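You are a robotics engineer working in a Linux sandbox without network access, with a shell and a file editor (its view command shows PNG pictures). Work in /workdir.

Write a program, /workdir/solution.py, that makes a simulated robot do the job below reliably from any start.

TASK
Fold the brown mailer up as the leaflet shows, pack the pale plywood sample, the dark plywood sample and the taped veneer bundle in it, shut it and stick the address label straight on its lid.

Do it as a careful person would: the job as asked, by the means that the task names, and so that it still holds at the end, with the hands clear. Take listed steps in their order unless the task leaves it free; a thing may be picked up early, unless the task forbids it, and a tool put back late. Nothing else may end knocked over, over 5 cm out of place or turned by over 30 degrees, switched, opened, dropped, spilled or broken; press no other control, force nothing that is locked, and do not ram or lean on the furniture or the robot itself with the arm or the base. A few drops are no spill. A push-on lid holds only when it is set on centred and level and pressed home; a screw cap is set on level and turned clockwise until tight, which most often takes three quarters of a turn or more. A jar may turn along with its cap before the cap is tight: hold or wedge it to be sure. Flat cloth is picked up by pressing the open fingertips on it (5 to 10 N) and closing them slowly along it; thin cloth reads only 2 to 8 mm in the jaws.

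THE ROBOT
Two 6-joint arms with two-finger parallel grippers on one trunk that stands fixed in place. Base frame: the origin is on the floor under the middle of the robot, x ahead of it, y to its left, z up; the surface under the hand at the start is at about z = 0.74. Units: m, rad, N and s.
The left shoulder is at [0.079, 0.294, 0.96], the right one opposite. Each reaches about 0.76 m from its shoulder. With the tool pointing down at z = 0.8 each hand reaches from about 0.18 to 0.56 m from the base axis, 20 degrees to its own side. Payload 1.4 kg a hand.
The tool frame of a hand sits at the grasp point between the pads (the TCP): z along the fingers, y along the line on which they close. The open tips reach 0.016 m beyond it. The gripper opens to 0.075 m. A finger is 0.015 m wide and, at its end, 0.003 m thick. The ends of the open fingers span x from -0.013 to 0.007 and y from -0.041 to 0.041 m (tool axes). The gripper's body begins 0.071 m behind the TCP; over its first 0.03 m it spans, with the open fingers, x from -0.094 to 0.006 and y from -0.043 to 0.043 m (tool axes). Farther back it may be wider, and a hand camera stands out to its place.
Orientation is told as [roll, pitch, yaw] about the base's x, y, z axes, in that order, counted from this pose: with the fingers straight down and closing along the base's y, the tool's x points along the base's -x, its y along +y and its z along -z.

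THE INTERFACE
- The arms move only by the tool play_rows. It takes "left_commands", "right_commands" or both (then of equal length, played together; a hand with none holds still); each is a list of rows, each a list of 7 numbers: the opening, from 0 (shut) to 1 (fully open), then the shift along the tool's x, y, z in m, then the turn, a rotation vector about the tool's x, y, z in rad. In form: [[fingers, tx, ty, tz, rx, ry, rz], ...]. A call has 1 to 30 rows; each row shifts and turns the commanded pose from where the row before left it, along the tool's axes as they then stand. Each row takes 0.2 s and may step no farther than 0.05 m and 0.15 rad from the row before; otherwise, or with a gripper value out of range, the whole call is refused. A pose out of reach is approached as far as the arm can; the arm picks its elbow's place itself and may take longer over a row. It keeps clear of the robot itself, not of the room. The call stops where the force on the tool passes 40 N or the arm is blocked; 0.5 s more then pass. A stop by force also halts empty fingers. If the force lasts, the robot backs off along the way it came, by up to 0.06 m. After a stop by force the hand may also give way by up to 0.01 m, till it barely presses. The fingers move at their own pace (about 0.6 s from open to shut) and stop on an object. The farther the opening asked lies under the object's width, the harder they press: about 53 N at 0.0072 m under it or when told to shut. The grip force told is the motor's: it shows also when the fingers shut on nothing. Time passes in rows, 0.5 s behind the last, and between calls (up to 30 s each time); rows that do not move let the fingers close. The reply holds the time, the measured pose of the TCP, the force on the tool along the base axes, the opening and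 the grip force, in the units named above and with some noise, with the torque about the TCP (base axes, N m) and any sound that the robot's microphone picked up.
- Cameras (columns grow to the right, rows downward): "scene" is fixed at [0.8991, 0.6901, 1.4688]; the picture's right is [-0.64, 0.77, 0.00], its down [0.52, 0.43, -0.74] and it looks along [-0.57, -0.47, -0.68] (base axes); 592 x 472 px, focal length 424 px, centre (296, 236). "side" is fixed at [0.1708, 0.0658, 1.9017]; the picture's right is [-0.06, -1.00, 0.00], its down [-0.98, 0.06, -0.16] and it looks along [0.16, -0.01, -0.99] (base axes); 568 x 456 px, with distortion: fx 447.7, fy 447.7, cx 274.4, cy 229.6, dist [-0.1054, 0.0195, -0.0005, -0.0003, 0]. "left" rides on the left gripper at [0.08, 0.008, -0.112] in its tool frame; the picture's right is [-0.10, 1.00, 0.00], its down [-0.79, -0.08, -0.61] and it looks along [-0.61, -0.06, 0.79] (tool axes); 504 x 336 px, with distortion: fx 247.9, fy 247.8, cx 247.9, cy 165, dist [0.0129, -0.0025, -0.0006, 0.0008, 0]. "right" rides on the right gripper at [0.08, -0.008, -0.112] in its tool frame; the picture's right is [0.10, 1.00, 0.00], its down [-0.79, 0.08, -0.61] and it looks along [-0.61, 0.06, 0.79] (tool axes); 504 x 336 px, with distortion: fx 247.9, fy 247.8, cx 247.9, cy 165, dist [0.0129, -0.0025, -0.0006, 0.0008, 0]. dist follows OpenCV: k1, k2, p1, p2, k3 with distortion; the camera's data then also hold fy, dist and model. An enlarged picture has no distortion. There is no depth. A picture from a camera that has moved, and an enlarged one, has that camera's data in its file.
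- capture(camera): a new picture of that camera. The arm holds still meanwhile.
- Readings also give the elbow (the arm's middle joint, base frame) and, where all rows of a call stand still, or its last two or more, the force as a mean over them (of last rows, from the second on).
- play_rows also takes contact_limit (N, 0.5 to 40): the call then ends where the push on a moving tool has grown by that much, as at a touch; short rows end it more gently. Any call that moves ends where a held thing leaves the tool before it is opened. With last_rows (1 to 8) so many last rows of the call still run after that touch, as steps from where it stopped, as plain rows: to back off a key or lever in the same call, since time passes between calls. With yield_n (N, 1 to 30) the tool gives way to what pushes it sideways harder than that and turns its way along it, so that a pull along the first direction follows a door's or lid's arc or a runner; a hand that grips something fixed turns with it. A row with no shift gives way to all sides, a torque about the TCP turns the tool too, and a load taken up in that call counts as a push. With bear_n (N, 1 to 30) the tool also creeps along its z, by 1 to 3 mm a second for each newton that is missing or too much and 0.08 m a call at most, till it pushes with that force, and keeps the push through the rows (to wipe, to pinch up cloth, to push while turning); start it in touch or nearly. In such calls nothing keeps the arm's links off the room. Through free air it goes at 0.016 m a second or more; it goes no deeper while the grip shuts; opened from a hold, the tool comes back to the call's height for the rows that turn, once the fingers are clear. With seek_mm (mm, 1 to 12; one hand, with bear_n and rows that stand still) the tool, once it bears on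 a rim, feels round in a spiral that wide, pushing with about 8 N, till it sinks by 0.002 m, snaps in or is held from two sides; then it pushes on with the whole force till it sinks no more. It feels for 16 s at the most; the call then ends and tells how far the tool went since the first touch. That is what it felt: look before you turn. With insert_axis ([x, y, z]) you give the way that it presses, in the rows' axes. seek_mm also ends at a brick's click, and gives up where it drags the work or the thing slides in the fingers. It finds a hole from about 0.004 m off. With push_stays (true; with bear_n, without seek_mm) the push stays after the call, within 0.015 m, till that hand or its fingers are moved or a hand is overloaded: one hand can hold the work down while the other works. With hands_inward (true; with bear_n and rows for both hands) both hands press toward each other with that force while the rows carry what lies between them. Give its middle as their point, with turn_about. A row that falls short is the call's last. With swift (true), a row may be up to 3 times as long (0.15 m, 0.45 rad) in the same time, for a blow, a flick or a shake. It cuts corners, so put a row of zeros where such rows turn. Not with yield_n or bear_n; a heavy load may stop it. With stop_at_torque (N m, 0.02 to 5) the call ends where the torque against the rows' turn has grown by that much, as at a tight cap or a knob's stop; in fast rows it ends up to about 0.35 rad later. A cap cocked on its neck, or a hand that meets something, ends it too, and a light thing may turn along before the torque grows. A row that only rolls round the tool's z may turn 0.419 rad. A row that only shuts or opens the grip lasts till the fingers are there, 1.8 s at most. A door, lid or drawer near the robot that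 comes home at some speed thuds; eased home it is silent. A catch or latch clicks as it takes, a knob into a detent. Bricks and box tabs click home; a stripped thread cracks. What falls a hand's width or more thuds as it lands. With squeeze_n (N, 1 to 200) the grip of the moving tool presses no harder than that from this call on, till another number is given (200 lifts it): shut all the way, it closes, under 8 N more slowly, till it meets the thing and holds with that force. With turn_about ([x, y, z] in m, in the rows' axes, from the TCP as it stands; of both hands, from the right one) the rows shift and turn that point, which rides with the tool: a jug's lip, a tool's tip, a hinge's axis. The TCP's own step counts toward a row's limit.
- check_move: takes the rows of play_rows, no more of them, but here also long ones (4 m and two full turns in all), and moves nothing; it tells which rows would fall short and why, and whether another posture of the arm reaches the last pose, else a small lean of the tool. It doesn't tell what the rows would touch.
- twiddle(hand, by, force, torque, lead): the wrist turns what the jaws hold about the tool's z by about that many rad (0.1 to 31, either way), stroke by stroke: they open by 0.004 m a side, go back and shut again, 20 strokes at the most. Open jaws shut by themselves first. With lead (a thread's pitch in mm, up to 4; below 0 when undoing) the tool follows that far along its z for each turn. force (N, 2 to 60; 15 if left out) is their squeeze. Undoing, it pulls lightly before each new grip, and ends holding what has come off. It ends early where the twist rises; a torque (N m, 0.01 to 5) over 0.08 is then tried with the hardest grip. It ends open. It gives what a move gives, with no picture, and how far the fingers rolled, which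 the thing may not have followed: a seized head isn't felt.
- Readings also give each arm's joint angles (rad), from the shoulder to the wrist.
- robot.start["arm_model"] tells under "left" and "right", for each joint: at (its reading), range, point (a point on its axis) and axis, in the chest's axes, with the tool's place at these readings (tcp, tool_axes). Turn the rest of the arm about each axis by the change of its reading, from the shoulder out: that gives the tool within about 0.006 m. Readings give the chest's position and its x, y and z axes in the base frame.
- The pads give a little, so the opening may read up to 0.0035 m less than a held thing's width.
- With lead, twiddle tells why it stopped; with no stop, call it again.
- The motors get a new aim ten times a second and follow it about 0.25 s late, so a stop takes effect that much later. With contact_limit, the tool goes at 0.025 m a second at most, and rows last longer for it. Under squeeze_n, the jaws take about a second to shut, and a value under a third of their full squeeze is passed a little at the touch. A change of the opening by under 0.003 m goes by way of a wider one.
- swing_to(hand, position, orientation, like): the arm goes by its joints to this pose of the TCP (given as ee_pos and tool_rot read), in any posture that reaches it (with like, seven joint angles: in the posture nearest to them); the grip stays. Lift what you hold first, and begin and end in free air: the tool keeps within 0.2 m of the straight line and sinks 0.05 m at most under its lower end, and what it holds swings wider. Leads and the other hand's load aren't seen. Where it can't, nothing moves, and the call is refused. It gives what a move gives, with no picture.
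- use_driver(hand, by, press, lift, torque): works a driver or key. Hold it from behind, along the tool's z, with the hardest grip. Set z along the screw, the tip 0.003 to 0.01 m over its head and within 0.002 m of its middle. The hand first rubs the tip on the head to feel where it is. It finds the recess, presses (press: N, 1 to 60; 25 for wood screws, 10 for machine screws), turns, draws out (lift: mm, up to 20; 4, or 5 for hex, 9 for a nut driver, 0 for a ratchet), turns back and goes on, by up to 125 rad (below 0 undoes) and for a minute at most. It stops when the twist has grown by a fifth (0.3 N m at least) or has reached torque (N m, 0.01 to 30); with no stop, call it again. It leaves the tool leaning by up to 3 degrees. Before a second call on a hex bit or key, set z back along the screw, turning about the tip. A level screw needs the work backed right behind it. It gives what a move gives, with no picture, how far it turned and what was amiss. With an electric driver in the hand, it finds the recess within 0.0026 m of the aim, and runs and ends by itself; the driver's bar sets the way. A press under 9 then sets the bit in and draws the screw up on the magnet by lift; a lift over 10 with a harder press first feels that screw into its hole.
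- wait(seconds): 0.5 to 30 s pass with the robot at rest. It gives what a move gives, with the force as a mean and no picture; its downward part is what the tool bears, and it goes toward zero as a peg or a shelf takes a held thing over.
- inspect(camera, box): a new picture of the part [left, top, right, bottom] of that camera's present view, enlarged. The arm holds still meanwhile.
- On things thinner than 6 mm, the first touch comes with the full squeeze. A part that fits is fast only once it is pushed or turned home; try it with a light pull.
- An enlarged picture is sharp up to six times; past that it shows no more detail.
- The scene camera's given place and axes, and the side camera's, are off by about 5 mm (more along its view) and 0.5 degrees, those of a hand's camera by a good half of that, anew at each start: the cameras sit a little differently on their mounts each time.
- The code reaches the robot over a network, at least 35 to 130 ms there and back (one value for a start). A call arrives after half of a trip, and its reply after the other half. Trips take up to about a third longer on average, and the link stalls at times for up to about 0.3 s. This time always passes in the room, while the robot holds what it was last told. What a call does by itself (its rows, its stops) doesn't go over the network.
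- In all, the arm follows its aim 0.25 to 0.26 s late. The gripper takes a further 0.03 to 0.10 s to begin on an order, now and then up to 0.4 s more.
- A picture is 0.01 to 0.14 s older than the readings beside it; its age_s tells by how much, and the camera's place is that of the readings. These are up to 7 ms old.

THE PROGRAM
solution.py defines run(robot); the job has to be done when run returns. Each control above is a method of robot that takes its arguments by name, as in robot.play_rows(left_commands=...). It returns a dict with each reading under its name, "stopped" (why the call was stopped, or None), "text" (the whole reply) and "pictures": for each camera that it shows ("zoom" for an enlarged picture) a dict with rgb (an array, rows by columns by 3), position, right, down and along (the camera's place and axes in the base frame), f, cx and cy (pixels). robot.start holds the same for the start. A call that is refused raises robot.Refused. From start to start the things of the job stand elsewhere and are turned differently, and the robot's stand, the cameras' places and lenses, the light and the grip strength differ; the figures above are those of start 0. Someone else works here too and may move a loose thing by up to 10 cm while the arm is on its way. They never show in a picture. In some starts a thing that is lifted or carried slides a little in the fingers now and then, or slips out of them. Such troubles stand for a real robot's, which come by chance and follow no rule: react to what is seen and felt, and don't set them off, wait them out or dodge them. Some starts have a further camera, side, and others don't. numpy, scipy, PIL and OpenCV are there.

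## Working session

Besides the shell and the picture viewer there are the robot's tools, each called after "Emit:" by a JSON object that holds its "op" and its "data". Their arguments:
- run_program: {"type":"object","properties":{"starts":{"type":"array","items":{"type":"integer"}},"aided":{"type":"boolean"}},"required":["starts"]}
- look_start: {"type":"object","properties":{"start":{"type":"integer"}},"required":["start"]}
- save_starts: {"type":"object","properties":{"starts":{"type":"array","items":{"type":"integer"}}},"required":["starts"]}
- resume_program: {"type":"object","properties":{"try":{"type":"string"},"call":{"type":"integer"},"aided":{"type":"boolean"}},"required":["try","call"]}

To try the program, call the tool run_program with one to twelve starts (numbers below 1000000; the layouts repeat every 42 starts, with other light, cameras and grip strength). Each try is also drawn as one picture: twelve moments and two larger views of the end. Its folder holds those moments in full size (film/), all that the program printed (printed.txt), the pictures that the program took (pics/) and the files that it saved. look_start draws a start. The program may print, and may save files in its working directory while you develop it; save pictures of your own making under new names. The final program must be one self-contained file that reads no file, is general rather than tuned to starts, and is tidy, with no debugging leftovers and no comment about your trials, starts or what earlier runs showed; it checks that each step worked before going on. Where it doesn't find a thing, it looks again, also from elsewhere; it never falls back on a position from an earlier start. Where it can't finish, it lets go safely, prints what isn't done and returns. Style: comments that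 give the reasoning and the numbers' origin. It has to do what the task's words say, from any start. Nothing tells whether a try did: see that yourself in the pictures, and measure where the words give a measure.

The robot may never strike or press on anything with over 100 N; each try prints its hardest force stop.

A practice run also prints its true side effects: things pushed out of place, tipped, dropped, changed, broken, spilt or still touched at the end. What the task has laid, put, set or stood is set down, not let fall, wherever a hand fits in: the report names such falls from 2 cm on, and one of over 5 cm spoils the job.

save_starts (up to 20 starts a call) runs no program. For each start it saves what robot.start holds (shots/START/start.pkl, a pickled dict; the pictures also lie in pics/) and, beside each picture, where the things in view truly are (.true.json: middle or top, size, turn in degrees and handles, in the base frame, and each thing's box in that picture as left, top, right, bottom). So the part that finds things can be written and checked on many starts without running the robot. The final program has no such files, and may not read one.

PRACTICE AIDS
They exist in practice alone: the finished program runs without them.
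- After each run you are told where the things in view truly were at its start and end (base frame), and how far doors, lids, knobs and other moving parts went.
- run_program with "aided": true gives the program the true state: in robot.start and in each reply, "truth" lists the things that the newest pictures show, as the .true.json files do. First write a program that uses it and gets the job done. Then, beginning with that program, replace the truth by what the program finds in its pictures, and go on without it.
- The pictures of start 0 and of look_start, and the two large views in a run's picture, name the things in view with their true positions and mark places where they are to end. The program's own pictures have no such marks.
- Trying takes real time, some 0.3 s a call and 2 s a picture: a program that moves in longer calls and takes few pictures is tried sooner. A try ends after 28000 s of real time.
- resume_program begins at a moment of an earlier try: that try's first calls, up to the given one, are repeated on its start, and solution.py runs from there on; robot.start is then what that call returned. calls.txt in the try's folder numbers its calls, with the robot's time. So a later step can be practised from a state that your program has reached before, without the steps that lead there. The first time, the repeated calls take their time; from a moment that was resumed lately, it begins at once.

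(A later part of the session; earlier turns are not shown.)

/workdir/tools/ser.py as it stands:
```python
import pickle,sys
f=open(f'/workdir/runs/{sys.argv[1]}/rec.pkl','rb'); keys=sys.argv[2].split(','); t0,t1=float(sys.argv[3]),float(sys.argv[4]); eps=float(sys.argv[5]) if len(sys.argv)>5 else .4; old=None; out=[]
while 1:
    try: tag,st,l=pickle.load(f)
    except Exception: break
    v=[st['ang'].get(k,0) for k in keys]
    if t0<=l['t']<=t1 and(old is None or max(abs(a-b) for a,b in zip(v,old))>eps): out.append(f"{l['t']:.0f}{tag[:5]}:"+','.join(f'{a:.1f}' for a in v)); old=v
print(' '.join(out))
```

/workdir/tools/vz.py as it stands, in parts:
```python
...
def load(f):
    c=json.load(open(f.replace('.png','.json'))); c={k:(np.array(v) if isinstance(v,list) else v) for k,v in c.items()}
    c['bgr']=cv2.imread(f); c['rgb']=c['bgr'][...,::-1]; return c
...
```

Emit:
{"op": "run_program", "data": {"starts": [33,75,117,159,79,41], "aided": true}}

```text
start 33: the program ran to its end; ended at 716 s after 451 calls; force stops 1, the hardest at 40 N; side effects: none; picture: runs/053_start33/film.png
truly, at the start (base frame, m): brown mailer middle [0.448, -0.004, 0.741], turned -111.0 degrees; pale plywood sample middle [0.435, 0.232, 0.749], turned 64.0 degrees; brown mailer inside top [0.452, -0.005, 0.743], turned -111.0 degrees; dark plywood sample middle [0.637, 0.325, 0.749], turned -10.0 degrees; taped veneer bundle middle [0.499, -0.497, 0.749], turned 51.0 degrees; address label middle [0.698, -0.405, 0.815], turned -107.0 degrees; brown mailer front wall middle [0.361, 0.029, 0.741], turned to 0.0 degrees (shut 90.0, open 0.0); brown mailer left front ear middle [0.407, 0.148, 0.741], turned to -0.0 degrees (shut 90.0, open 0.0);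 brown mailer left outer wall middle [0.495, 0.123, 0.741], turned to 0.0 degrees (shut 90.0, open 0.0); brown mailer right front ear middle [0.317, -0.09, 0.741], turned to -0.0 degrees (shut 90.0, open 0.0); brown mailer left wall top middle [0.508, 0.155, 0.741], turned to 0.0 degrees (shut 90.0, open 0.0); brown mailer left inner wall middle [0.52, 0.188, 0.741], turned to 0.0 degrees (shut 90.0, open 0.0); brown mailer right outer wall middle [0.4, -0.13, 0.741], turned to 0.0 degrees (shut 90.0, open 0.0); brown mailer back wall middle [0.535, -0.036, 0.741], turned to -0.0 degrees (shut 90.0, open 0.0); brown mailer left back ear middle [0.578, 0.083, 0.741], turned to 0.0 degrees (shut 90.0, open 0.0); brown mailer right wall top middle [0.388, -0.163, 0.741], turned to 0.0 degrees (shut 90.0, open 0.0)
truly, at the end (base frame, m): brown mailer middle [0.382, 0.035, 0.741], turned -95.0 degrees; pale plywood sample middle [0.407, 0.435, 0.749], turned -179.0 degrees; brown mailer inside top [0.386, 0.035, 0.743], turned -95.0 degrees; dark plywood sample middle [0.637, 0.325, 0.749], turned -10.0 degrees; taped veneer bundle middle [0.499, -0.497, 0.749], turned 51.0 degrees; address label middle [0.698, -0.405, 0.815], turned -107.0 degrees; brown mailer left lid wing middle [0.481, 0.142, 0.862], turned to -0.0 degrees (shut 90.0, open 0.0); brown mailer left front ear middle [0.351, 0.139, 0.776], turned to 87.9 degrees (shut 90.0, open 0.0); brown mailer right wall top middle [0.369, -0.107, 0.794], turned to 37.9 degrees (shut 90.0, open 0.0); brown mailer right inner wall middle [0.372, -0.078, 0.81], turned to 66.8 degrees (shut 90.0, open 0.0); brown mailer right lid wing middle [0.46, -0.088, 0.862], turned to 0.9 degrees (shut 90.0, open 0.0); brown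 mailer left inner wall middle [0.4, 0.239, 0.742], turned to 0.1 degrees (shut 90.0, open 0.0); brown mailer left wall top middle [0.397, 0.204, 0.742], turned to 0.3 degrees (shut 90.0, open 0.0); brown mailer left outer wall middle [0.394, 0.17, 0.742], turned to 0.1 degrees (shut 90.0, open 0.0); brown mailer left back ear middle [0.43, 0.13, 0.776], turned to 91.5 degrees (shut 90.0, open 0.0); brown mailer right front ear middle [0.333, -0.062, 0.776], turned to 87.3 degrees (shut 90.0, open 0.0)
truly, parts that move: brown mailer front wall turns from 90 (shut) to 0 (open) degrees: 0 at the start, 0 to 137.8 on the way, 82.8 at the end; brown mailer left front ear turns from 90 (shut) to 0 (open) degrees: -0 at the start, -4.7 to 148.2 on the way, 87.9 at the end; brown mailer left outer wall turns from 90 (shut) to 0 (open) degrees: 0 at the start, 0 to 1.9 on the way, 0.1 at the end; brown mailer right front ear turns from 90 (shut) to 0 (open) degrees: -0 at the start, -4.7 to 146.6 on the way, 87.3 at the end; brown mailer left wall top turns from 90 (shut) to 0 (open) degrees: 0 at the start, -0.2 to 0.3 on the way, 0.3 at the end; brown mailer left inner wall turns from 90 (shut) to 0 (open) degrees: 0 at the start, -0.1 to 0.1 on the way, 0.1 at the end; brown mailer right outer wall turns from 90 (shut) to 0 (open) degrees: 0 at the start, 0 to 90.4 on the way, 88.9 at the end; brown mailer back wall turns from 90 (shut) to 0 (open) degrees: -0 at the start, -0 to 145.4 on the way, 82.8 at the end

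start 75: the program ran to its end; ended at 842 s after 592 calls; force stops 1, the hardest at 40 N; side effects: none; picture: runs/053_start75/film.png
truly, at the start (base frame, m): brown mailer middle [0.448, -0.004, 0.741], turned -111.0 degrees; pale plywood sample middle [0.435, 0.232, 0.749], turned 64.0 degrees; brown mailer inside top [0.452, -0.005, 0.743], turned -111.0 degrees; dark plywood sample middle [0.637, 0.325, 0.749], turned -10.0 degrees; taped veneer bundle middle [0.499, -0.497, 0.749], turned 51.0 degrees; address label middle [0.698, -0.405, 0.815], turned -107.0 degrees; brown mailer left front ear middle [0.407, 0.148, 0.741], turned to -0.0 degrees (shut 90.0, open 0.0); brown mailer front wall middle [0.361, 0.029, 0.741], turned to 0.0 degrees (shut 90.0, open 0.0); brown mailer left outer wall middle [0.495, 0.123, 0.741], turned to 0.0 degrees (shut 90.0, open 0.0); brown mailer left wall top middle [0.508, 0.155, 0.741], turned to 0.0 degrees (shut 90.0, open 0.0); brown mailer left inner wall middle [0.52, 0.188, 0.741], turned to 0.0 degrees (shut 90.0, open 0.0); brown mailer right front ear middle [0.317, -0.09, 0.741], turned to -0.0 degrees (shut 90.0, open 0.0); brown mailer left back ear middle [0.578, 0.083, 0.741], turned to 0.0 degrees (shut 90.0, open 0.0); brown mailer right outer wall middle [0.4, -0.13, 0.741], turned to 0.0 degrees (shut 90.0, open 0.0); brown mailer back wall middle [0.535, -0.036, 0.741], turned to -0.0 degrees (shut 90.0, open 0.0); brown mailer right wall top middle [0.388, -0.163, 0.741], turned to 0.0 degrees (shut 90.0, open 0.0)
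truly, at the end (base frame, m): brown mailer middle [0.421, -0.057, 0.741], turned -86.0 degrees; pale plywood sample middle [0.41, 0.436, 0.749], turned -180.0 degrees; brown mailer inside top [0.425, -0.056, 0.743], turned -86.0 degrees; dark plywood sample middle [0.637, 0.325, 0.749], turned -10.0 degrees; taped veneer bundle middle [0.499, -0.497, 0.749], turned 51.0 degrees; address label middle [0.698, -0.405, 0.815], turned -107.0 degrees; brown mailer right inner wall middle [0.429, -0.173, 0.816], turned to 33.9 degrees (shut 90.0, open 0.0); brown mailer right wall top middle [0.431, -0.198, 0.794], turned to 56.7 degrees (shut 90.0, open 0.0); brown mailer right lid wing middle [0.502, -0.167, 0.865], turned to -0.3 degrees (shut 90.0, open 0.0); brown mailer right front ear middle [0.392, -0.159, 0.774], turned to 89.4 degrees (shut 90.0, open 0.0); brown mailer right outer wall middle [0.43, -0.18, 0.766], turned to 50.9 degrees (shut 90.0, open 0.0); brown mailer left wall top middle [0.411, 0.084, 0.795], turned to 49.5 degrees (shut 90.0, open 0.0); brown mailer tuck flap middle [0.502, -0.051, 0.951], turned to -0.0 degrees (shut 90.0, open 0.0); brown mailer left inner wall middle [0.413, 0.056, 0.813], turned to 49.8 degrees (shut 90.0, open 0.0); brown mailer left lid wing middle [0.486, 0.064, 0.865], turned to 0.0 degrees (shut 90.0, open 0.0); brown mailer front wall middle [0.358, -0.061, 0.773], turned to 85.9 degrees (shut 90.0, open 0.0)
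truly, parts that move: brown mailer left front ear turns from 90 (shut) to 0 (open) degrees: -0 at the start, -20.1 to 157.8 on the way, 89.2 at the end; brown mailer front wall turns from 90 (shut) to 0 (open) degrees: 0 at the start, -0.6 to 143.6 on the way, 85.9 at the end; brown mailer left outer wall turns from 90 (shut) to 0 (open) degrees: 0 at the start, 0 to 91.1 on the way, 52.2 at the end; brown mailer left wall top turns from 90 (shut) to 0 (open) degrees: 0 at the start, 0 to 89.2 on the way, 49.5 at the end; brown mailer left inner wall turns from 90 (shut) to 0 (open) degrees: 0 at the start, 0 to 84.9 on the way, 49.8 at the end; brown mailer right front ear turns from 90 (shut) to 0 (open) degrees: -0 at the start, -20.1 to 158.7 on the way, 89.4 at the end; brown mailer left back ear turns from 90 (shut) to 0 (open) degrees: 0 at the start, -13.1 to 158.5 on the way, 88.4 at the end; brown mailer right outer wall turns from 90 (shut) to 0 (open) degrees: 0 at the start, -0.1 to 91 on the way, 50.9 at the end

start 117: the program ran to its end; ended at 712 s after 464 calls; force stops 0; side effects: none; picture: runs/053_start117/film.png
truly, at the start (base frame, m): brown mailer middle [0.448, -0.004, 0.741], turned -111.0 degrees; pale plywood sample middle [0.435, 0.232, 0.749], turned 64.0 degrees; brown mailer inside top [0.452, -0.005, 0.743], turned -111.0 degrees; dark plywood sample middle [0.637, 0.325, 0.749], turned -10.0 degrees; taped veneer bundle middle [0.499, -0.497, 0.749], turned 51.0 degrees; address label middle [0.698, -0.405, 0.815], turned -107.0 degrees; brown mailer right inner wall middle [0.376, -0.195, 0.741], turned to 0.0 degrees (shut 90.0, open 0.0); brown mailer front wall middle [0.361, 0.029, 0.741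], turned to 0.0 degrees (shut 90.0, open 0.0); brown mailer right wall top middle [0.388, -0.163, 0.741], turned to 0.0 degrees (shut 90.0, open 0.0); brown mailer left front ear middle [0.407, 0.148, 0.741], turned to -0.0 degrees (shut 90.0, open 0.0); brown mailer right outer wall middle [0.4, -0.13, 0.741], turned to 0.0 degrees (shut 90.0, open 0.0); brown mailer right front ear middle [0.317, -0.09, 0.741], turned to -0.0 degrees (shut 90.0, open 0.0); brown mailer left outer wall middle [0.495, 0.123, 0.741], turned to 0.0 degrees (shut 90.0, open 0.0); brown mailer right back ear middle [0.489, -0.155, 0.741], turned to 0.0 degrees (shut 90.0, open 0.0); brown mailer left wall top middle [0.508, 0.155, 0.741], turned to 0.0 degrees (shut 90.0, open 0.0); brown mailer left inner wall middle [0.52, 0.188, 0.741], turned to 0.0 degrees (shut 90.0, open 0.0)
truly, at the end (base frame, m): brown mailer middle [0.423, -0.07, 0.741], turned -86.0 degrees; pale plywood sample middle [0.407, 0.435, 0.749], turned -179.0 degrees; brown mailer inside top [0.427, -0.069, 0.743], turned -86.0 degrees; dark plywood sample middle [0.637, 0.325, 0.749], turned -10.0 degrees; taped veneer bundle middle [0.499, -0.497, 0.749], turned 51.0 degrees; address label middle [0.698, -0.405, 0.815], turned -107.0 degrees; brown mailer right lid wing middle [0.505, -0.18, 0.865], turned to 0.9 degrees (shut 90.0, open 0.0); brown mailer right front ear middle [0.395, -0.172, 0.773], turned to 90.3 degrees (shut 90.0, open 0.0); brown mailer tuck flap middle [0.508, -0.064, 0.951], turned to 0.0 degrees (shut 90.0, open 0.0); brown mailer left inner wall middle [0.415, 0.057, 0.825], turned to 12.9 degrees (shut 90.0, open 0.0); brown mailer right inner wall middle [0.437, -0.273, 0.742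], turned to -0.1 degrees (shut 90.0, open 0.0); brown mailer right wall top middle [0.434, -0.239, 0.742], turned to 0.2 degrees (shut 90.0, open 0.0); brown mailer front wall middle [0.361, -0.074, 0.773], turned to 88.1 degrees (shut 90.0, open 0.0); brown mailer left wall top middle [0.414, 0.071, 0.794], turned to 52.2 degrees (shut 90.0, open 0.0); brown mailer right outer wall middle [0.432, -0.204, 0.742], turned to 0.0 degrees (shut 90.0, open 0.0); brown mailer right back ear middle [0.467, -0.165, 0.774], turned to 94.6 degrees (shut 90.0, open 0.0)
truly, parts that move: brown mailer right inner wall turns from 90 (shut) to 0 (open) degrees: 0 at the start, -0.1 to 0 on the way, -0.1 at the end; brown mailer front wall turns from 90 (shut) to 0 (open) degrees: 0 at the start, 0 to 157.6 on the way, 88.1 at the end; brown mailer right wall top turns from 90 (shut) to 0 (open) degrees: 0 at the start, 0 to 0.5 on the way, 0.2 at the end; brown mailer left front ear turns from 90 (shut) to 0 (open) degrees: -0 at the start, -67.1 to 151.8 on the way, 90.5 at the end; brown mailer right outer wall turns from 90 (shut) to 0 (open) degrees: 0 at the start, -0.2 to 1.9 on the way, 0 at the end; brown mailer right front ear turns from 90 (shut) to 0 (open) degrees: -0 at the start, -67.1 to 151.9 on the way, 90.3 at the end; brown mailer left outer wall turns from 90 (shut) to 0 (open) degrees: 0 at the start, 0 to 91.1 on the way, 51.8 at the end; brown mailer right back ear turns from 90 (shut) to 0 (open) degrees: 0 at the start, -23.2 to 158.7 on the way, 94.6 at the end

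start 159: the program ran to its end; ended at 628 s after 422 calls; force stops 1, the hardest at 40 N; side effects: none; picture: runs/053_start159/film.png
truly, at the start (base frame, m): brown mailer middle [0.448, -0.004, 0.741], turned -111.0 degrees; pale plywood sample middle [0.435, 0.232, 0.749], turned 64.0 degrees; brown mailer inside top [0.452, -0.005, 0.743], turned -111.0 degrees; dark plywood sample middle [0.637, 0.325, 0.749], turned -10.0 degrees; taped veneer bundle middle [0.499, -0.497, 0.749], turned 51.0 degrees; address label middle [0.698, -0.405, 0.815], turned -107.0 degrees; brown mailer left front ear middle [0.407, 0.148, 0.741], turned to -0.0 degrees (shut 90.0, open 0.0); brown mailer left inner wall middle [0.52, 0.188, 0.741], turned to 0.0 degrees (shut 90.0, open 0.0); brown mailer left wall top middle [0.508, 0.155, 0.741], turned to 0.0 degrees (shut 90.0, open 0.0); brown mailer right inner wall middle [0.376, -0.195, 0.741], turned to 0.0 degrees (shut 90.0, open 0.0); brown mailer left outer wall middle [0.495, 0.123, 0.741], turned to 0.0 degrees (shut 90.0, open 0.0)
truly, at the end (base frame, m): brown mailer middle [0.38, 0.037, 0.741], turned -91.0 degrees; pale plywood sample middle [0.409, 0.436, 0.749], turned -179.0 degrees; brown mailer inside top [0.384, 0.037, 0.743], turned -91.0 degrees; dark plywood sample middle [0.637, 0.325, 0.749], turned -10.0 degrees; taped veneer bundle middle [0.499, -0.497, 0.749], turned 51.0 degrees; address label middle [0.698, -0.405, 0.815], turned -107.0 degrees; brown mailer left lid wing middle [0.47, 0.151, 0.862], turned to 0.0 degrees (shut 90.0, open 0.0); brown mailer left front ear middle [0.344, 0.137, 0.775], turned to 90.3 degrees (shut 90.0, open 0.0); brown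 mailer right wall top middle [0.378, -0.106, 0.794], turned to 36.0 degrees (shut 90.0, open 0.0); brown mailer left inner wall middle [0.383, 0.241, 0.743], turned to 0.6 degrees (shut 90.0, open 0.0); brown mailer right inner wall middle [0.379, -0.078, 0.81], turned to 68.1 degrees (shut 90.0, open 0.0); brown mailer left wall top middle [0.383, 0.207, 0.742], turned to 0.7 degrees (shut 90.0, open 0.0); brown mailer right lid wing middle [0.466, -0.08, 0.862], turned to 0.9 degrees (shut 90.0, open 0.0); brown mailer left back ear middle [0.421, 0.135, 0.776], turned to 92.2 degrees (shut 90.0, open 0.0); brown mailer left outer wall middle [0.382, 0.172, 0.742], turned to 0.2 degrees (shut 90.0, open 0.0); brown mailer tuck flap middle [0.492, 0.035, 0.946], turned to -1.0 degrees (shut 90.0, open 0.0)
truly, parts that move: brown mailer left front ear turns from 90 (shut) to 0 (open) degrees: -0 at the start, -14.6 to 152 on the way, 90.3 at the end; brown mailer left inner wall turns from 90 (shut) to 0 (open) degrees: 0 at the start, -0.1 to 0.6 on the way, 0.6 at the end; brown mailer left wall top turns from 90 (shut) to 0 (open) degrees: 0 at the start, -0.1 to 0.7 on the way, 0.7 at the end; brown mailer right inner wall turns from 90 (shut) to 0 (open) degrees: 0 at the start, -0.1 to 115.1 on the way, 68.1 at the end; brown mailer left outer wall turns from 90 (shut) to 0 (open) degrees: 0 at the start, 0 to 1.9 on the way, 0.2 at the end; brown mailer right wall top turns from 90 (shut) to 0 (open) degrees: 0 at the start, 0 to 73.5 on the way, 36 at the end; brown mailer right outer wall turns from 90 (shut) to 0 (open) degrees: 0 at the start, -0.1 to 90.5 on the way, 89.1 at the end; brown mailer right back ear turns from 90 (shut) to 0 (open) degrees: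 0 at the start, -22.7 to 151.4 on the way, 89.4 at the end

start 79: the program ran to its end; ended at 331 s after 266 calls; force stops 0; side effects: none; picture: runs/053_start79/film.png
truly, at the start (base frame, m): brown mailer middle [0.433, 0.022, 0.741], turned -87.0 degrees; pale plywood sample middle [0.467, 0.347, 0.749], turned -161.0 degrees; brown mailer inside top [0.437, 0.022, 0.743], turned -87.0 degrees; dark plywood sample middle [0.479, 0.536, 0.749], turned 110.0 degrees; taped veneer bundle middle [0.36, -0.363, 0.749], turned -102.0 degrees; address label middle [0.64, -0.236, 0.815], turned -53.0 degrees; brown mailer left front ear middle [0.334, 0.144, 0.741], turned to -0.0 degrees (shut 90.0, open 0.0); brown mailer left outer wall middle [0.425, 0.157, 0.741], turned to 0.0 degrees (shut 90.0, open 0.0); brown mailer left wall top middle [0.424, 0.192, 0.741], turned to 0.0 degrees (shut 90.0, open 0.0); brown mailer front wall middle [0.34, 0.017, 0.741], turned to 0.0 degrees (shut 90.0, open 0.0); brown mailer left inner wall middle [0.422, 0.226, 0.741], turned to 0.0 degrees (shut 90.0, open 0.0); brown mailer right front ear middle [0.348, -0.11, 0.741], turned to -0.0 degrees (shut 90.0, open 0.0); brown mailer left back ear middle [0.517, 0.154, 0.741], turned to 0.0 degrees (shut 90.0, open 0.0); brown mailer right outer wall middle [0.44, -0.113, 0.741], turned to 0.0 degrees (shut 90.0, open 0.0); brown mailer right wall top middle [0.442, -0.148, 0.741], turned to 0.0 degrees (shut 90.0, open 0.0); brown mailer right inner wall middle [0.444, -0.182, 0.741], turned to 0.0 degrees (shut 90.0, open 0.0)
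truly, at the end (base frame, m): brown mailer middle [0.392, 0.018, 0.742], turned -94.0 degrees; pale plywood sample middle [0.467, 0.347, 0.749], turned -161.0 degrees; brown mailer inside top [0.396, 0.017, 0.743], turned -94.0 degrees; dark plywood sample middle [0.479, 0.536, 0.749], turned 110.0 degrees; taped veneer bundle middle [0.36, -0.363, 0.749], turned -102.0 degrees; address label middle [0.64, -0.236, 0.815], turned -53.0 degrees; brown mailer left lid wing middle [0.483, 0.128, 0.863], turned to -0.9 degrees (shut 90.0, open 0.0); brown mailer right lid wing middle [0.468, -0.103, 0.863], turned to 0.0 degrees (shut 90.0, open 0.0); brown mailer left front ear middle [0.308, 0.151, 0.742], turned to 0.1 degrees (shut 90.0, open 0.0); brown mailer left inner wall middle [0.404, 0.221, 0.742], turned to 0.0 degrees (shut 90.0, open 0.0); brown mailer right inner wall middle [0.379, -0.186, 0.742], turned to -0.0 degrees (shut 90.0, open 0.0); brown mailer left wall top middle [0.402, 0.187, 0.742], turned to 0.0 degrees (shut 90.0, open 0.0); brown mailer left outer wall middle [0.4, 0.152, 0.742], turned to 0.0 degrees (shut 90.0, open 0.0); brown mailer right wall top middle [0.381, -0.152, 0.742], turned to 0.2 degrees (shut 90.0, open 0.0); brown mailer right front ear middle [0.292, -0.104, 0.742], turned to 0.0 degrees (shut 90.0, open 0.0); brown mailer tuck flap middle [0.491, 0.012, 0.949], turned to 0.0 degrees (shut 90.0, open 0.0)
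truly, parts that move: brown mailer left front ear turns from 90 (shut) to 0 (open) degrees: -0 at the start, -0 to 0.1 on the way, 0.1 at the end; brown mailer left outer wall turns from 90 (shut) to 0 (open) degrees: 0 at the start, 0 to 0.1 on the way, 0 at the end; brown mailer left wall top turns from 90 (shut) to 0 (open) degrees: 0 at the start, 0 to 0 on the way, 0 at the end; brown mailer front wall turns from 90 (shut) to 0 (open) degrees: 0 at the start, -0.1 to 10.1 on the way, -0.1 at the end; brown mailer left inner wall turns from 90 (shut) to 0 (open) degrees: 0 at the start, 0 to 0 on the way, 0 at the end; brown mailer right front ear turns from 90 (shut) to 0 (open) degrees: -0 at the start, -0 to -0 on the way, 0 at the end; brown mailer left back ear turns from 90 (shut) to 0 (open) degrees: 0 at the start, -19.6 to 0 on the way, -6.1 at the end; brown mailer right outer wall turns from 90 (shut) to 0 (open) degrees: 0 at the start, 0 to 0.1 on the way, 0 at the end

start 41: the program ran to its end; ended at 272 s after 159 calls; force stops 0; side effects: sample box is still touched; picture: runs/053_start41/film.png
truly, at the start (base frame, m): brown mailer middle [0.462, -0.021, 0.741], turned -88.0 degrees; pale plywood sample middle [0.571, 0.234, 0.749], turned 124.0 degrees; brown mailer inside top [0.466, -0.02, 0.743], turned -88.0 degrees; dark plywood sample middle [0.401, 0.331, 0.749], turned 1.0 degrees; taped veneer bundle middle [0.371, -0.337, 0.749], turned 48.0 degrees; address label middle [0.66, -0.33, 0.815], turned -74.0 degrees; brown mailer left front ear middle [0.367, 0.104, 0.741], turned to -0.0 degrees (shut 90.0, open 0.0); brown mailer front wall middle [0.369, -0.023, 0.741], turned to 0.0 degrees (shut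 90.0, open 0.0); brown mailer left outer wall middle [0.458, 0.114, 0.741], turned to 0.0 degrees (shut 90.0, open 0.0); brown mailer left wall top middle [0.457, 0.149, 0.741], turned to 0.0 degrees (shut 90.0, open 0.0); brown mailer left inner wall middle [0.456, 0.184, 0.741], turned to 0.0 degrees (shut 90.0, open 0.0); brown mailer right front ear middle [0.374, -0.15, 0.741], turned to -0.0 degrees (shut 90.0, open 0.0); brown mailer left back ear middle [0.55, 0.109, 0.741], turned to 0.0 degrees (shut 90.0, open 0.0); brown mailer right outer wall middle [0.466, -0.155, 0.741], turned to 0.0 degrees (shut 90.0, open 0.0); brown mailer right wall top middle [0.467, -0.19, 0.741], turned to 0.0 degrees (shut 90.0, open 0.0); brown mailer right inner wall middle [0.468, -0.225, 0.741], turned to 0.0 degrees (shut 90.0, open 0.0)
truly, at the end (base frame, m): brown mailer middle [0.399, 0.022, 0.741], turned -83.0 degrees; pale plywood sample middle [0.643, 0.229, 0.749], turned 125.0 degrees; brown mailer inside top [0.403, 0.022, 0.743], turned -83.0 degrees; dark plywood sample middle [0.401, 0.331, 0.749], turned 1.0 degrees; taped veneer bundle middle [0.371, -0.337, 0.749], turned 48.0 degrees; address label middle [0.66, -0.33, 0.815], turned -74.0 degrees; brown mailer front wall middle [0.307, 0.01, 0.742], turned to 0.8 degrees (shut 90.0, open 0.0); brown mailer left front ear middle [0.292, 0.136, 0.742], turned to 0.0 degrees (shut 90.0, open 0.0); brown mailer left outer wall middle [0.382, 0.155, 0.742], turned to 0.0 degrees (shut 90.0, open 0.0); brown mailer left wall top middle [0.378, 0.19, 0.742], turned to -0.0 degrees (shut 90.0, open 0.0); brown mailer back wall middle [0.464, 0.03, 0.773], turned to 84.1 degrees (shut 90.0, open 0.0);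 brown mailer left back ear middle [0.45, 0.156, 0.771], turned to -6.8 degrees (shut 90.0, open 0.0); brown mailer left lid wing middle [0.458, 0.145, 0.865], turned to 1.3 degrees (shut 90.0, open 0.0); brown mailer left inner wall middle [0.373, 0.224, 0.742], turned to -0.0 degrees (shut 90.0, open 0.0); brown mailer lid middle [0.473, 0.031, 0.864], turned to -0.4 degrees (shut 90.0, open 0.0); brown mailer right front ear middle [0.325, -0.116, 0.742], turned to 0.0 degrees (shut 90.0, open 0.0)
truly, parts that move: brown mailer left front ear turns from 90 (shut) to 0 (open) degrees: -0 at the start, -0 to -0 on the way, 0 at the end; brown mailer front wall turns from 90 (shut) to 0 (open) degrees: 0 at the start, 0 to 0.9 on the way, 0.8 at the end; brown mailer left outer wall turns from 90 (shut) to 0 (open) degrees: 0 at the start, 0 to 0.3 on the way, 0 at the end; brown mailer left wall top turns from 90 (shut) to 0 (open) degrees: 0 at the start, 0 to 0 on the way, -0 at the end; brown mailer left inner wall turns from 90 (shut) to 0 (open) degrees: 0 at the start, 0 to 0 on the way, -0 at the end; brown mailer right front ear turns from 90 (shut) to 0 (open) degrees: -0 at the start, -0 to -0 on the way, 0 at the end; brown mailer left back ear turns from 90 (shut) to 0 (open) degrees: 0 at the start, -17.6 to 1.6 on the way, -6.8 at the end; brown mailer right outer wall turns from 90 (shut) to 0 (open) degrees: 0 at the start, 0 to 0.2 on the way, 0 at the end
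```

```bash
cd /workdir; for s in 33 75 117 159 79 41; do echo == $s; grep -E "^(RETRY|FAIL|ROLLED|PRESSED|anchor|   !!)" runs/053_start$s/log.txt | cut -c1-170; done; awk '/^plan roll/{n++} n>=1' runs/053_start75/log.txt | grep -E "^(roll[4-9]|roll1[0-9]|dwelt|shut|up|hold|pressed|done)" | cut -c1-150
```

```text
== 33
   !! stopped in row 1 (right hand): the force on the tool passed its limit at 40 N (the readings are from after the stop); the commanded pose is now the measured one
anchor 321.8 [0. 0. 0. 0. 0. 0.] [ 0.   0.   0.1 -0.2 -0.3  0.1] 
anchor 322.6 [0. 0. 0. 0. 0. 0.] [-0.1  0.   0.   0.   0.   0. ] 
anchor 524.7 [ 1.2  0.4 -0.3 -0.1  0.8  1.1] [ 0.4  0.3 -0.3 -0.1  0.6  0.4] 
anchor 589.9 [ 0.8 -0.6  0.4 -0.8  0.7  0.4] [ 0.3  0.   0.3 -0.2  0.5  0.1] 
   !! stopped in row 3 (right hand): the held thing left the tool; the commanded pose is now the measured one
anchor 668.6 [0. 0. 0. 0. 0. 0.] [-0.1  0.   0.  -0.1  0.   0. ] 
anchor 669.4 [0. 0. 0. 0. 0. 0.] [ 0.   0.1 -0.1  0.   0.   0. ] 
   !! stopped in row 3 (right hand): the held thing left the tool; the commanded pose is now the measured one
anchor 672.8 [0. 0. 0. 0. 0. 0.] [0.  0.  0.  0.1 0.1 0. ] 
anchor 673.5 [0. 0. 0. 0. 0. 0.] [-0.1  0.  -0.1 -0.1  0.   0.1] 
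   !! stopped in row 2 (right hand): the held thing left the tool; the commanded pose is now the measured one
anchor 679.0 [0. 0. 0. 0. 0. 0.] [ 0.   0.1  0.   0.1 -0.1 -0.1] 
anchor 680.3 [0. 0. 0. 0. 0. 0.] [ 0.  -0.2  0.1  0.1  0.  -0.1] 
ROLLED 0 [90.0, 67.4, 112.5]
RETRY no way left [ 2.4 -0.9] 86 0
FAIL gave up
== 75
   !! stopped in row 4 (right hand): the held thing left the tool; the commanded pose is now the measured one
anchor 64.4 [0. 0. 0. 0. 0. 0.] [ 0.   0.   0.  -0.1  0.1  0. ] 
anchor 65.2 [0. 0. 0. 0. 0. 0.] [0.1 0.  0.  0.  0.  0. ] 
   !! left hand out of reach, approached as far as the arm can: row 4 (row 4: the arm would meet the robot's body; short by 0.009 m and 0.035 rad)
anchor 180.3 [ 0.3  0.1  0.7 -0.7  0.4  0.1] [ 0.3  0.1  0.6 -0.5  0.5  0.1] 
anchor 586.0 [ 0.9 -0.1  0.5 -0.6  0.   0.8] [ 0.1 -0.1  0.5 -0.4  0.  -0. ] 
ROLLED 0 [90.3, 98.8, 60.4]
   !! stopped in row 2 (left hand): the force on the tool passed its limit at 40 N (the readings are from after the stop); the commanded pose is now the measured one
anchor 807.5 [0. 0. 0. 0. 0. 0.] [-0.1 -0.1  0.  -0.1 -0.1  0.2] 
anchor 808.8 [0. 0. 0. 0. 0. 0.] [ 0.1  0.  -0.1  0.   0.1  0.1] 
   !! stopped in row 3 (left hand): the held thing left the tool; the commanded pose is now the measured one
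anchor 811.1 [0. 0. 0. 0. 0. 0.] [-0.2  0.1 -0.1  0.1  0.1 -0.1] 
anchor 812.4 [0. 0. 0. 0. 0. 0.] [0. 0. 0. 0. 0. 0.] 
ROLLED 0 [90.1, 82.4, 83.5]
RETRY no way right [1.8 0.3] 48 0
FAIL gave up
== 117
   !! left hand out of reach, approached as far as the arm can: row 3 (row 3: the arm would meet the robot's body; short by 0.004 m and 0.017 rad)
anchor 165.2 [-1.1 -1.9  1.9 -0.9 -0.9 -0.8] [-0.3 -0.6  0.7 -0.5 -0.2 -0.1] 
   !! the left forearm leant on something, up to 10 N | stopped in row 1 (left hand): the arm was blocked; the commanded pose is now the measured one
anchor 232.2 [0. 0. 0. 0. 0. 0.] [0. 0. 0. 0. 0. 0.] 
anchor 232.9 [0. 0. 0. 0. 0. 0.] [0. 0. 0. 0. 0. 0.] 
   !! the left forearm leant on something, up to 4 N
   !! the left forearm leant on something, up to 12 N | stopped in row 4 (left hand): the arm was blocked (forearm on something outside); the commanded pose is now the me
anchor 237.5 [0. 0. 0. 0. 0. 0.] [-0.1 -0.1  0.   0.  -0.1  0. ] 
anchor 238.2 [0. 0. 0. 0. 0. 0.] [0. 0. 0. 0. 0. 0.] 
ROLLED 0 [90.8, 87.8, 19.2]
   !! left hand out of reach, approached as far as the arm can: row 1 (row 1: the arm can't take that pose from this posture; short by 0.0 m and 0.052 rad)
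RETRY short
anchor 709.8 [-4.7 -3.   4.9 -1.9 -2.8 -5.6] [-0.4 -0.3  0.6 -0.5 -0.6 -0.3] 
FAIL gave up
== 159
   !! stopped in row 5 (left hand): the force on the tool passed its limit at 40 N (the readings are from after the stop); the commanded pose is now the measured one
anchor 36.4 [0. 0. 0. 0. 0. 0.] [0.1 0.  0.1 0.1 0.1 0. ] 
anchor 37.1 [0. 0. 0. 0. 0. 0.] [0. 0. 0. 0. 0. 0.] 
   !! stopped in row 3 (right hand): the held thing left the tool; the commanded pose is now the measured one
anchor 582.7 [0. 0. 0. 0. 0. 0.] [0.1 0.  0.  0.  0.1 0. ] 
anchor 583.4 [0. 0. 0. 0. 0. 0.] [ 0.   0.  -0.1  0.1  0.   0. ] 
   !! stopped in row 3 (right hand): the held thing left the tool; the commanded pose is now the measured one
anchor 587.0 [0. 0. 0. 0. 0. 0.] [-0.1  0.   0.   0.   0.   0. ] 
anchor 587.7 [0. 0. 0. 0. 0. 0.] [ 0.   0.  -0.1  0.1 -0.1  0. ] 
   !! stopped in row 3 (right hand): the held thing left the tool; the commanded pose is now the measured one
anchor 591.2 [0. 0. 0. 0. 0. 0.] [0.  0.  0.  0.  0.1 0. ] 
anchor 592.0 [0. 0. 0. 0. 0. 0.] [-0.1  0.   0.   0.  -0.1  0.1] 
   !! stopped in row 2 (right hand): the held thing left the tool; the commanded pose is now the measured one
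anchor 599.9 [0. 0. 0. 0. 0. 0.] [0. 0. 0. 0. 0. 0.] 
anchor 600.6 [0. 0. 0. 0. 0. 0.] [0.  0.  0.  0.1 0.3 0.1] 
ROLLED 0 [90.2, 64.7, 115.1]
RETRY no way left [ 2.4 -0.8] 86 0
FAIL gave up
== 79
FAIL gave up
== 41
   !! right hand out of reach, approached as far as the arm can: row 3 (row 3: the arm would meet the robot's body; short by 0.017 m and 0.052 rad)
   !! right hand out of reach, approached as far as the arm can: row 1 (row 1: the arm would meet the robot's body; short by 0.016 m and 0.052 rad)
RETRY short
   !! right hand out of reach, approached as far as the arm can: row 1 (row 1: the arm would meet the robot's body; short by 0.023 m and 0.035 rad)
FAIL short
roll4 660.3 R[91 -12 118] d[-2 0 2] F[2 -2 1] o20 row=90
roll5 661.8 R[74 -10 106] d[-1 2 1] F[2 -1 2] o52 box[-2 -2 1]1/0 riw=13 rwt=25
roll6 663.4 R[72 -11 84] d[-1 1 -2] F[0 -1 3] o48 rbe=93 rwt=53
roll7 664.7 R[84 -11 71] d[1 2 -3] F[0 0 4] o28 row=87 rwt=80
roll8 665.8 R[85 -11 70] d[-3 1 3] F[2 -1 10] o20 rbe=99 riw=17 row=90
dwelt 674.4 L[-32 -65 38] d[0 -2 -2] F[0 0 15] o2 R[85 -11 70] d[-3 1 3] F[2 -1 10] o20 riw=14 rwt=82
roll9 675.6 R[84 -12 68] d[-2 0 5] F[4 -2 15] o19 rfe=102 riw=17
roll10 676.5 R[83 -12 68] d[-3 0 13] F[4 -1 18] o18 rfe=110 riw=19
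roll10 677.3 R[83 -12 68] d[-3 0 13] F[4 -4 19] o18 
roll10 678.2 R[83 -12 68] d[-3 0 13] F[5 -4 21] o18 rwt=85
roll11 679.3 R[83 -12 67] d[-3 0 25] F[6 -7 26] o18 riw=17
roll11 680.1 R[83 -12 67] d[-3 0 25] F[6 -6 26] o18 
roll11 680.9 R[83 -13 67] d[-3 -1 25] F[6 -7 28] o18 
roll12 682.3 R[83 -12 64] d[-5 0 34] F[7 -6 28] o20 box[-3 -2 1]1/0 
roll12 683.1 R[83 -12 64] d[-5 1 34] F[5 -6 29] o20 riw=19
roll12 683.9 R[83 -11 64] d[-6 1 34] F[6 -7 28] o20 rfe=108
roll13 684.8 R[86 -12 60] d[-5 0 39] F[5 -8 32] o19 riw=24
roll13 685.6 R[86 -12 60] d[-5 0 39] F[4 -8 31] o18 
roll13 686.4 R[87 -12 60] d[-5 0 39] F[5 -7 30] o18 rfe=106
roll14 687.6 R[88 -11 62] d[-7 1 40] F[2 -8 28] o17 rbe=96 riw=31
roll14 688.4 R[87 -10 63] d[-8 2 41] F[3 -8 28] o16 rfe=104
roll14 689.2 R[88 -11 63] d[-7 1 41] F[3 -8 27] o16 riw=39 rwt=82
shut 690.7 L[-32 -64 38] d[0 -1 -2] F[0 0 15] o2 R[90 -6 51] d[-5 6 29] F[2 -6 22] o14 rbe=90 rfe=91 riw=60 rwt=99
up 698.2 R[90 -12 83] d[1 0 -1] F[1 -1 0] o24 box[12 -19 35]0/21 bw=86 low=2 riw=54 rwt=95
done 698.2 L[-67 -65 82] d[0 1 0] F[0 0 -2] o28 R[90 -12 83] d[1 0 -1] F[1 -1 0] o24 
up 716.5 L[62 -39 91] d[0 2 -2] F[-1 0 -2] o26 box[87 28 1]2/0 
roll4 780.3 L[-91 -12 116] d[3 -1 0] F[-2 -1 2] o19 low=90
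roll5 781.7 L[-75 -11 107] d[1 1 3] F[-2 -1 4] o52 box[4 -3 1]0/0 liw=13 lwt=23
roll6 782.9 L[-72 -12 84] d[1 0 -1] F[-1 -2 3] o48 lfe=97 lwt=51
roll7 784.0 L[-84 -12 71] d[0 0 -2] F[0 1 3] o28 lbe=93 lfe=94 liw=19 low=86 lwt=74
roll8 785.4 L[-85 -13 69] d[3 -1 2] F[-2 1 10] o22 lbe=101 low=91
dwelt 793.9 L[-85 -13 69] d[3 -1 2] F[-2 1 10] o22 R[35 -65 40] d[3 -2 -1] F[1 -3 17] o2 
roll9 795.1 L[-83 -13 70] d[4 -1 7] F[-5 -2 15] o19 lfe=103 lwt=77
roll9 795.8 L[-82 -13 69] d[4 -1 7] F[-2 -2 15] o19 
roll9 796.6 L[-83 -13 69] d[4 -1 6] F[-3 -1 17] o19 
roll10 797.6 L[-82 -12 68] d[4 0 13] F[-5 -3 19] o19 lfe=112 liw=21
roll10 798.3 L[-82 -13 68] d[4 -1 13] F[-5 -3 21] o18 
roll10 799.1 L[-82 -13 67] d[4 -1 13] F[-4 -1 23] o18 liw=25 lwt=79
roll11 800.3 L[-81 -12 65] d[4 0 23] F[-6 -7 28] o18 
roll11 801.0 L[-81 -12 65] d[4 0 23] F[-4 -5 27] o18 
roll11 801.8 L[-81 -12 65] d[5 0 24] F[-5 -6 28] o18 box[4 -2 1]0/0 lwt=81
roll12 803.3 L[-82 -12 63] d[7 0 33] F[-5 -6 27] o21 lbe=98
roll12 804.0 L[-82 -11 63] d[7 1 33] F[-4 -6 28] o20 liw=27
roll12 804.8 L[-82 -11 63] d[7 1 33] F[-4 -5 28] o20 
roll13 808.8 L[-94 -9 47] d[0 1 0] F[-2 1 1] o14 box[3 -2 2]0/0 lbe=89 lfe=89 liw=60 low=88 lwt=86
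roll13 815.5 L[-86 -7 46] d[5 5 24] F[-3 -4 24] o14 box[4 -2 1]0/0 liw=80 low=90 lwt=84
roll13 816.3 L[-87 -7 45] d[5 5 24] F[-4 -4 25] o14 
roll13 817.1 L[-87 -6 45] d[5 6 24] F[-3 -5 25] o15 
roll14 818.4 L[-88 -6 45] d[7 6 24] F[0 -3 22] o14 liw=83
roll14 819.1 L[-88 -6 45] d[7 6 23] F[-1 -3 20] o14 
roll14 819.9 L[-89 -6 45] d[6 6 23] F[0 -3 21] o14 
shut 821.2 L[-89 -6 45] d[6 6 23] F[-2 -4 21] o14 R[36 -64 39] d[3 -1 -1] F[2 0 12] o2 
```

```bash
cd /workdir; ls -la view | head -40; for s in 33 159; do awk '/^plan roll/{n++} n>=1' runs/053_start$s/log.txt | grep -E "^(roll[6-9]|roll1[0-9]|dwelt|shut)" | cut -c1-130 | awk 'NF>9 || /=/'; echo; done; python3 tools/ser.py 052_start33 row,rwt,riw,bw 770 800 .2; python3 tools/ser.py 053_start75 low,lwt,liw,bw,fw 803 830 .2
```

```text
total 20336
drwxr-xr-x 2 agent agent    4096 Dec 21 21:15 .
drwxr-xr-x 9 agent agent    4096 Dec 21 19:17 ..
-rw-r--r-- 1 agent agent 3361935 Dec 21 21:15 lay.png
-rw-r--r-- 1 agent agent 2501834 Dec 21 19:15 leaf.png
-rw-r--r-- 1 agent agent 1313653 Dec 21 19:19 rect.png
-rw-r--r-- 1 agent agent 1341969 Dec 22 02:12 s.png
-rw-r--r-- 1 agent agent 5360005 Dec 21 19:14 scene_a.png
-rw-r--r-- 1 agent agent 4495100 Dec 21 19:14 side_a.png
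-rw-r--r-- 1 agent agent 2431702 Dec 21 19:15 z2.png
roll6 655.7 R[72 -11 86] d[-1 1 1] F[2 -1 6] o48 rbe=94 rwt=49
roll7 656.9 R[81 -11 72] d[-1 1 -2] F[0 0 5] o30 rbe=97 rwt=73
roll8 658.1 R[84 -12 68] d[-3 0 1] F[2 -2 10] o22 riw=44 rwt=64
dwelt 666.7 L[-32 -64 40] d[0 -1 -1] F[-1 0 17] o2 R[84 -12 68] d[-3 0 1] F[2 -2 10] o22 rwt=68
roll9 669.4 R[91 -9 60] d[0 0 0] F[0 0 2] o21 box[-4 3 2]1/0 rbe=93 riw=50
roll9 673.5 R[89 -4 62] d[0 1 1] F[1 0 0] o21 box[-6 7 2]2/0 
roll9 676.1 R[80 -4 64] d[-6 7 3] F[0 1 7] o21 box[-7 6 1]2/0 
roll10 680.3 R[93 -7 48] d[0 0 1] F[1 -1 0] o18 box[-3 10 3]2/1 fw=85 rbe=89 riw=89 rwt=65
roll10 683.3 R[80 -18 45] d[-4 -6 -8] F[-2 2 2] o20 box[-5 6 2]1/0 riw=95 rwt=62
roll10 684.1 R[80 -18 45] d[-5 -6 -9] F[-3 2 2] o20 
roll10 684.9 R[81 -19 44] d[-4 -7 -9] F[0 0 1] o20 
roll11 686.4 R[82 -18 39] d[-6 -7 -3] F[2 -3 2] o19 box[-5 6 1]1/0 riw=98
roll12 687.9 R[84 -17 35] d[-5 -5 4] F[4 -2 3] o17 riw=104
roll12 689.5 R[83 -9 32] d[-5 3 2] F[3 -3 2] o15 rwt=64
roll13 691.0 R[87 -7 26] d[-4 5 4] F[0 1 2] o11 bw=83 riw=111 rwt=67
roll14 692.3 R[89 -6 25] d[-6 6 3] F[-3 0 0] o12 
shut 693.9 L[-36 -58 39] d[-1 3 -1] F[0 1 11] o2 R[90 -6 25] d[-5 6 3] F[-2 1 0] o9 riw=112

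roll6 578.9 R[72 -11 87] d[-1 1 2] F[0 -2 4] o48 rbe=94 rfe=94 rwt=47
roll7 580.3 R[80 -11 72] d[-1 1 -2] F[0 2 4] o31 rbe=96 rfe=91 row=88 rwt=74
roll8 583.4 R[92 -9 60] d[0 0 0] F[0 1 2] o21 box[-4 1 2]1/0 rbe=92 riw=51 rwt=64
roll8 587.7 R[93 -7 62] d[-1 0 1] F[0 1 1] o21 box[-5 3 2]2/0 
roll8 592.0 R[92 -4 63] d[0 0 0] F[1 0 1] o21 box[-5 6 2]2/0 riw=48
roll8 594.7 R[85 -5 68] d[-1 7 2] F[0 2 7] o21 box[-6 6 1]2/0 rbe=89 row=86 rwt=66
dwelt 595.8 L[-36 -58 38] d[-2 4 -1] F[1 0 9] o3 R[85 -5 68] d[-1 7 2] F[0 2 7] o21 
roll9 597.0 R[81 -6 61] d[-6 5 -1] F[0 1 9] o21 rbe=94 riw=64 row=90
roll10 598.1 R[79 -7 55] d[-6 5 2] F[2 0 7] o21 riw=77
roll11 600.6 R[91 -6 50] d[1 0 0] F[1 0 2] o20 box[-6 8 2]2/0 rbe=89 riw=83 row=88 rwt=64
roll11 602.9 R[80 -7 45] d[-7 4 3] F[4 0 6] o19 box[-6 7 1]2/0 rbe=92 riw=93 row=90
roll12 604.4 R[83 -10 36] d[-6 2 6] F[1 -1 5] o16 riw=104
roll13 606.0 R[85 -15 20] d[-6 -2 -1] F[-1 2 3] o13 bw=82 riw=111
roll14 607.3 R[88 -14 20] d[-7 -2 -2] F[-2 2 1] o12 box[-6 7 2]2/0 rbe=90 riw=113
shut 608.8 L[-35 -57 38] d[0 4 -1] F[1 3 9] o3 R[89 -15 19] d[-6 -2 -2] F[-3 2 1] o9 box[-6 7 1]2/0 

771roll5:90.7,18.0,13.6,79.8 772roll6:90.7,50.9,12.8,79.8 775roll7:89.5,74.8,30.0,79.8 776roll8:87.8,72.3,64.4,81.6 777roll9:88.6,70.9,83.7,81.7 778roll1:89.1,70.7,97.8,82.0 779roll1:89.4,67.9,104.2,82.4 781:90.0,69.2,110.8,82.9 795down:90.0,69.4,110.6,82.9 796:89.8,67.2,109.1,83.1 798:89.7,66.2,108.9,83.1 800up:51.6,39.4,66.3,83.1
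803roll1:91.0,80.7,26.3,86.7,87.9 804roll1:91.0,80.7,26.8,86.7,88.0 805roll1:91.0,80.7,27.5,86.7,88.1 809roll1:88.0,85.8,60.5,86.7,87.9 812:87.8,80.8,66.7,86.7,87.7 814:89.8,88.6,74.0,86.7,87.6 816roll1:90.4,84.2,80.4,86.7,87.5 818roll1:90.1,82.9,82.7,86.7,87.5 820roll1:90.0,82.8,82.9,86.7,87.4 821:90.1,82.4,83.5,86.7,87.4 822:90.1,82.1,83.8,86.7,87.4 824:90.1,81.9,84.2,86.7,86.0 825:90.1,81.7,84.5,86.7,86.0 826:89.0,82.4,84.9,86.7,86.0
```

```bash
cd /workdir; python3 - <<'E'
import pickle
f=open('/workdir/runs/052_start33/rec.pkl','rb')
while 1:
    tag,st,l=pickle.load(f)
    if l['t']>794: break
for k,t in st['th'].items():
    if 'right' in k or k.endswith('mailer') or 'back wall' in k: print(t)
E
```

```text
{'name': 'brown mailer', 'centre': [0.426, 0.058, 0.741], 'size': [0.206, 0.123, 0.003], 'yaw': -86.0, 'tilt': 0, 'foot_top_z': [0.74, 0.743]}
{'name': 'brown mailer right front ear', 'centre': [0.396, -0.045, 0.773], 'handles': [[0.419, -0.043, 0.77]], 'moves': 'turns', 'axis': [-0.05, 0.0, 1.0], 'pivot': [0.369, -0.046, 0.774], 'now': 89.6, 'shut_open': [90.0, 0.0]}
{'name': 'brown mailer right outer wall', 'centre': [0.432, -0.046, 0.773], 'moves': 'turns', 'axis': [-1.0, -0.06, 0.0], 'pivot': [0.432, -0.046, 0.741], 'now': 90.0, 'shut_open': [90.0, 0.0]}
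{'name': 'brown mailer back wall', 'centre': [0.491, 0.062, 0.773], 'moves': 'turns', 'axis': [0.07, -1.0, 0.0], 'pivot': [0.487, 0.062, 0.742], 'now': 82.9, 'shut_open': [90.0, 0.0]}
{'name': 'brown mailer right wall top', 'centre': [0.432, -0.042, 0.806], 'moves': 'turns', 'axis': [-1.0, -0.06, 0.0], 'pivot': [0.432, -0.046, 0.804], 'now': 69.4, 'shut_open': [90.0, 0.0]}
{'name': 'brown mailer right inner wall', 'centre': [0.432, -0.039, 0.776], 'handles': [[0.432, -0.039, 0.753]], 'moves': 'turns', 'axis': [-1.0, -0.06, 0.0], 'pivot': [0.432, -0.039, 0.807], 'now': 110.6, 'shut_open': [90.0, 0.0]}
{'name': 'brown mailer right back ear', 'centre': [0.47, -0.04, 0.775], 'handles': [[0.448, -0.042, 0.773]], 'moves': 'turns', 'axis': [-0.12, -0.01, -0.99], 'pivot': [0.497, -0.038, 0.774], 'now': 89.6, 'shut_open': [90.0, 0.0]}
{'name': 'brown mailer right lid wing', 'centre': [0.509, -0.053, 0.865], 'handles': [[0.512, -0.075, 0.877]], 'moves': 'turns', 'axis': [-0.13, -0.01, -0.99], 'pivot': [0.508, -0.029, 0.862], 'now': 1.0, 'shut_open': [90.0, 0.0]}
```

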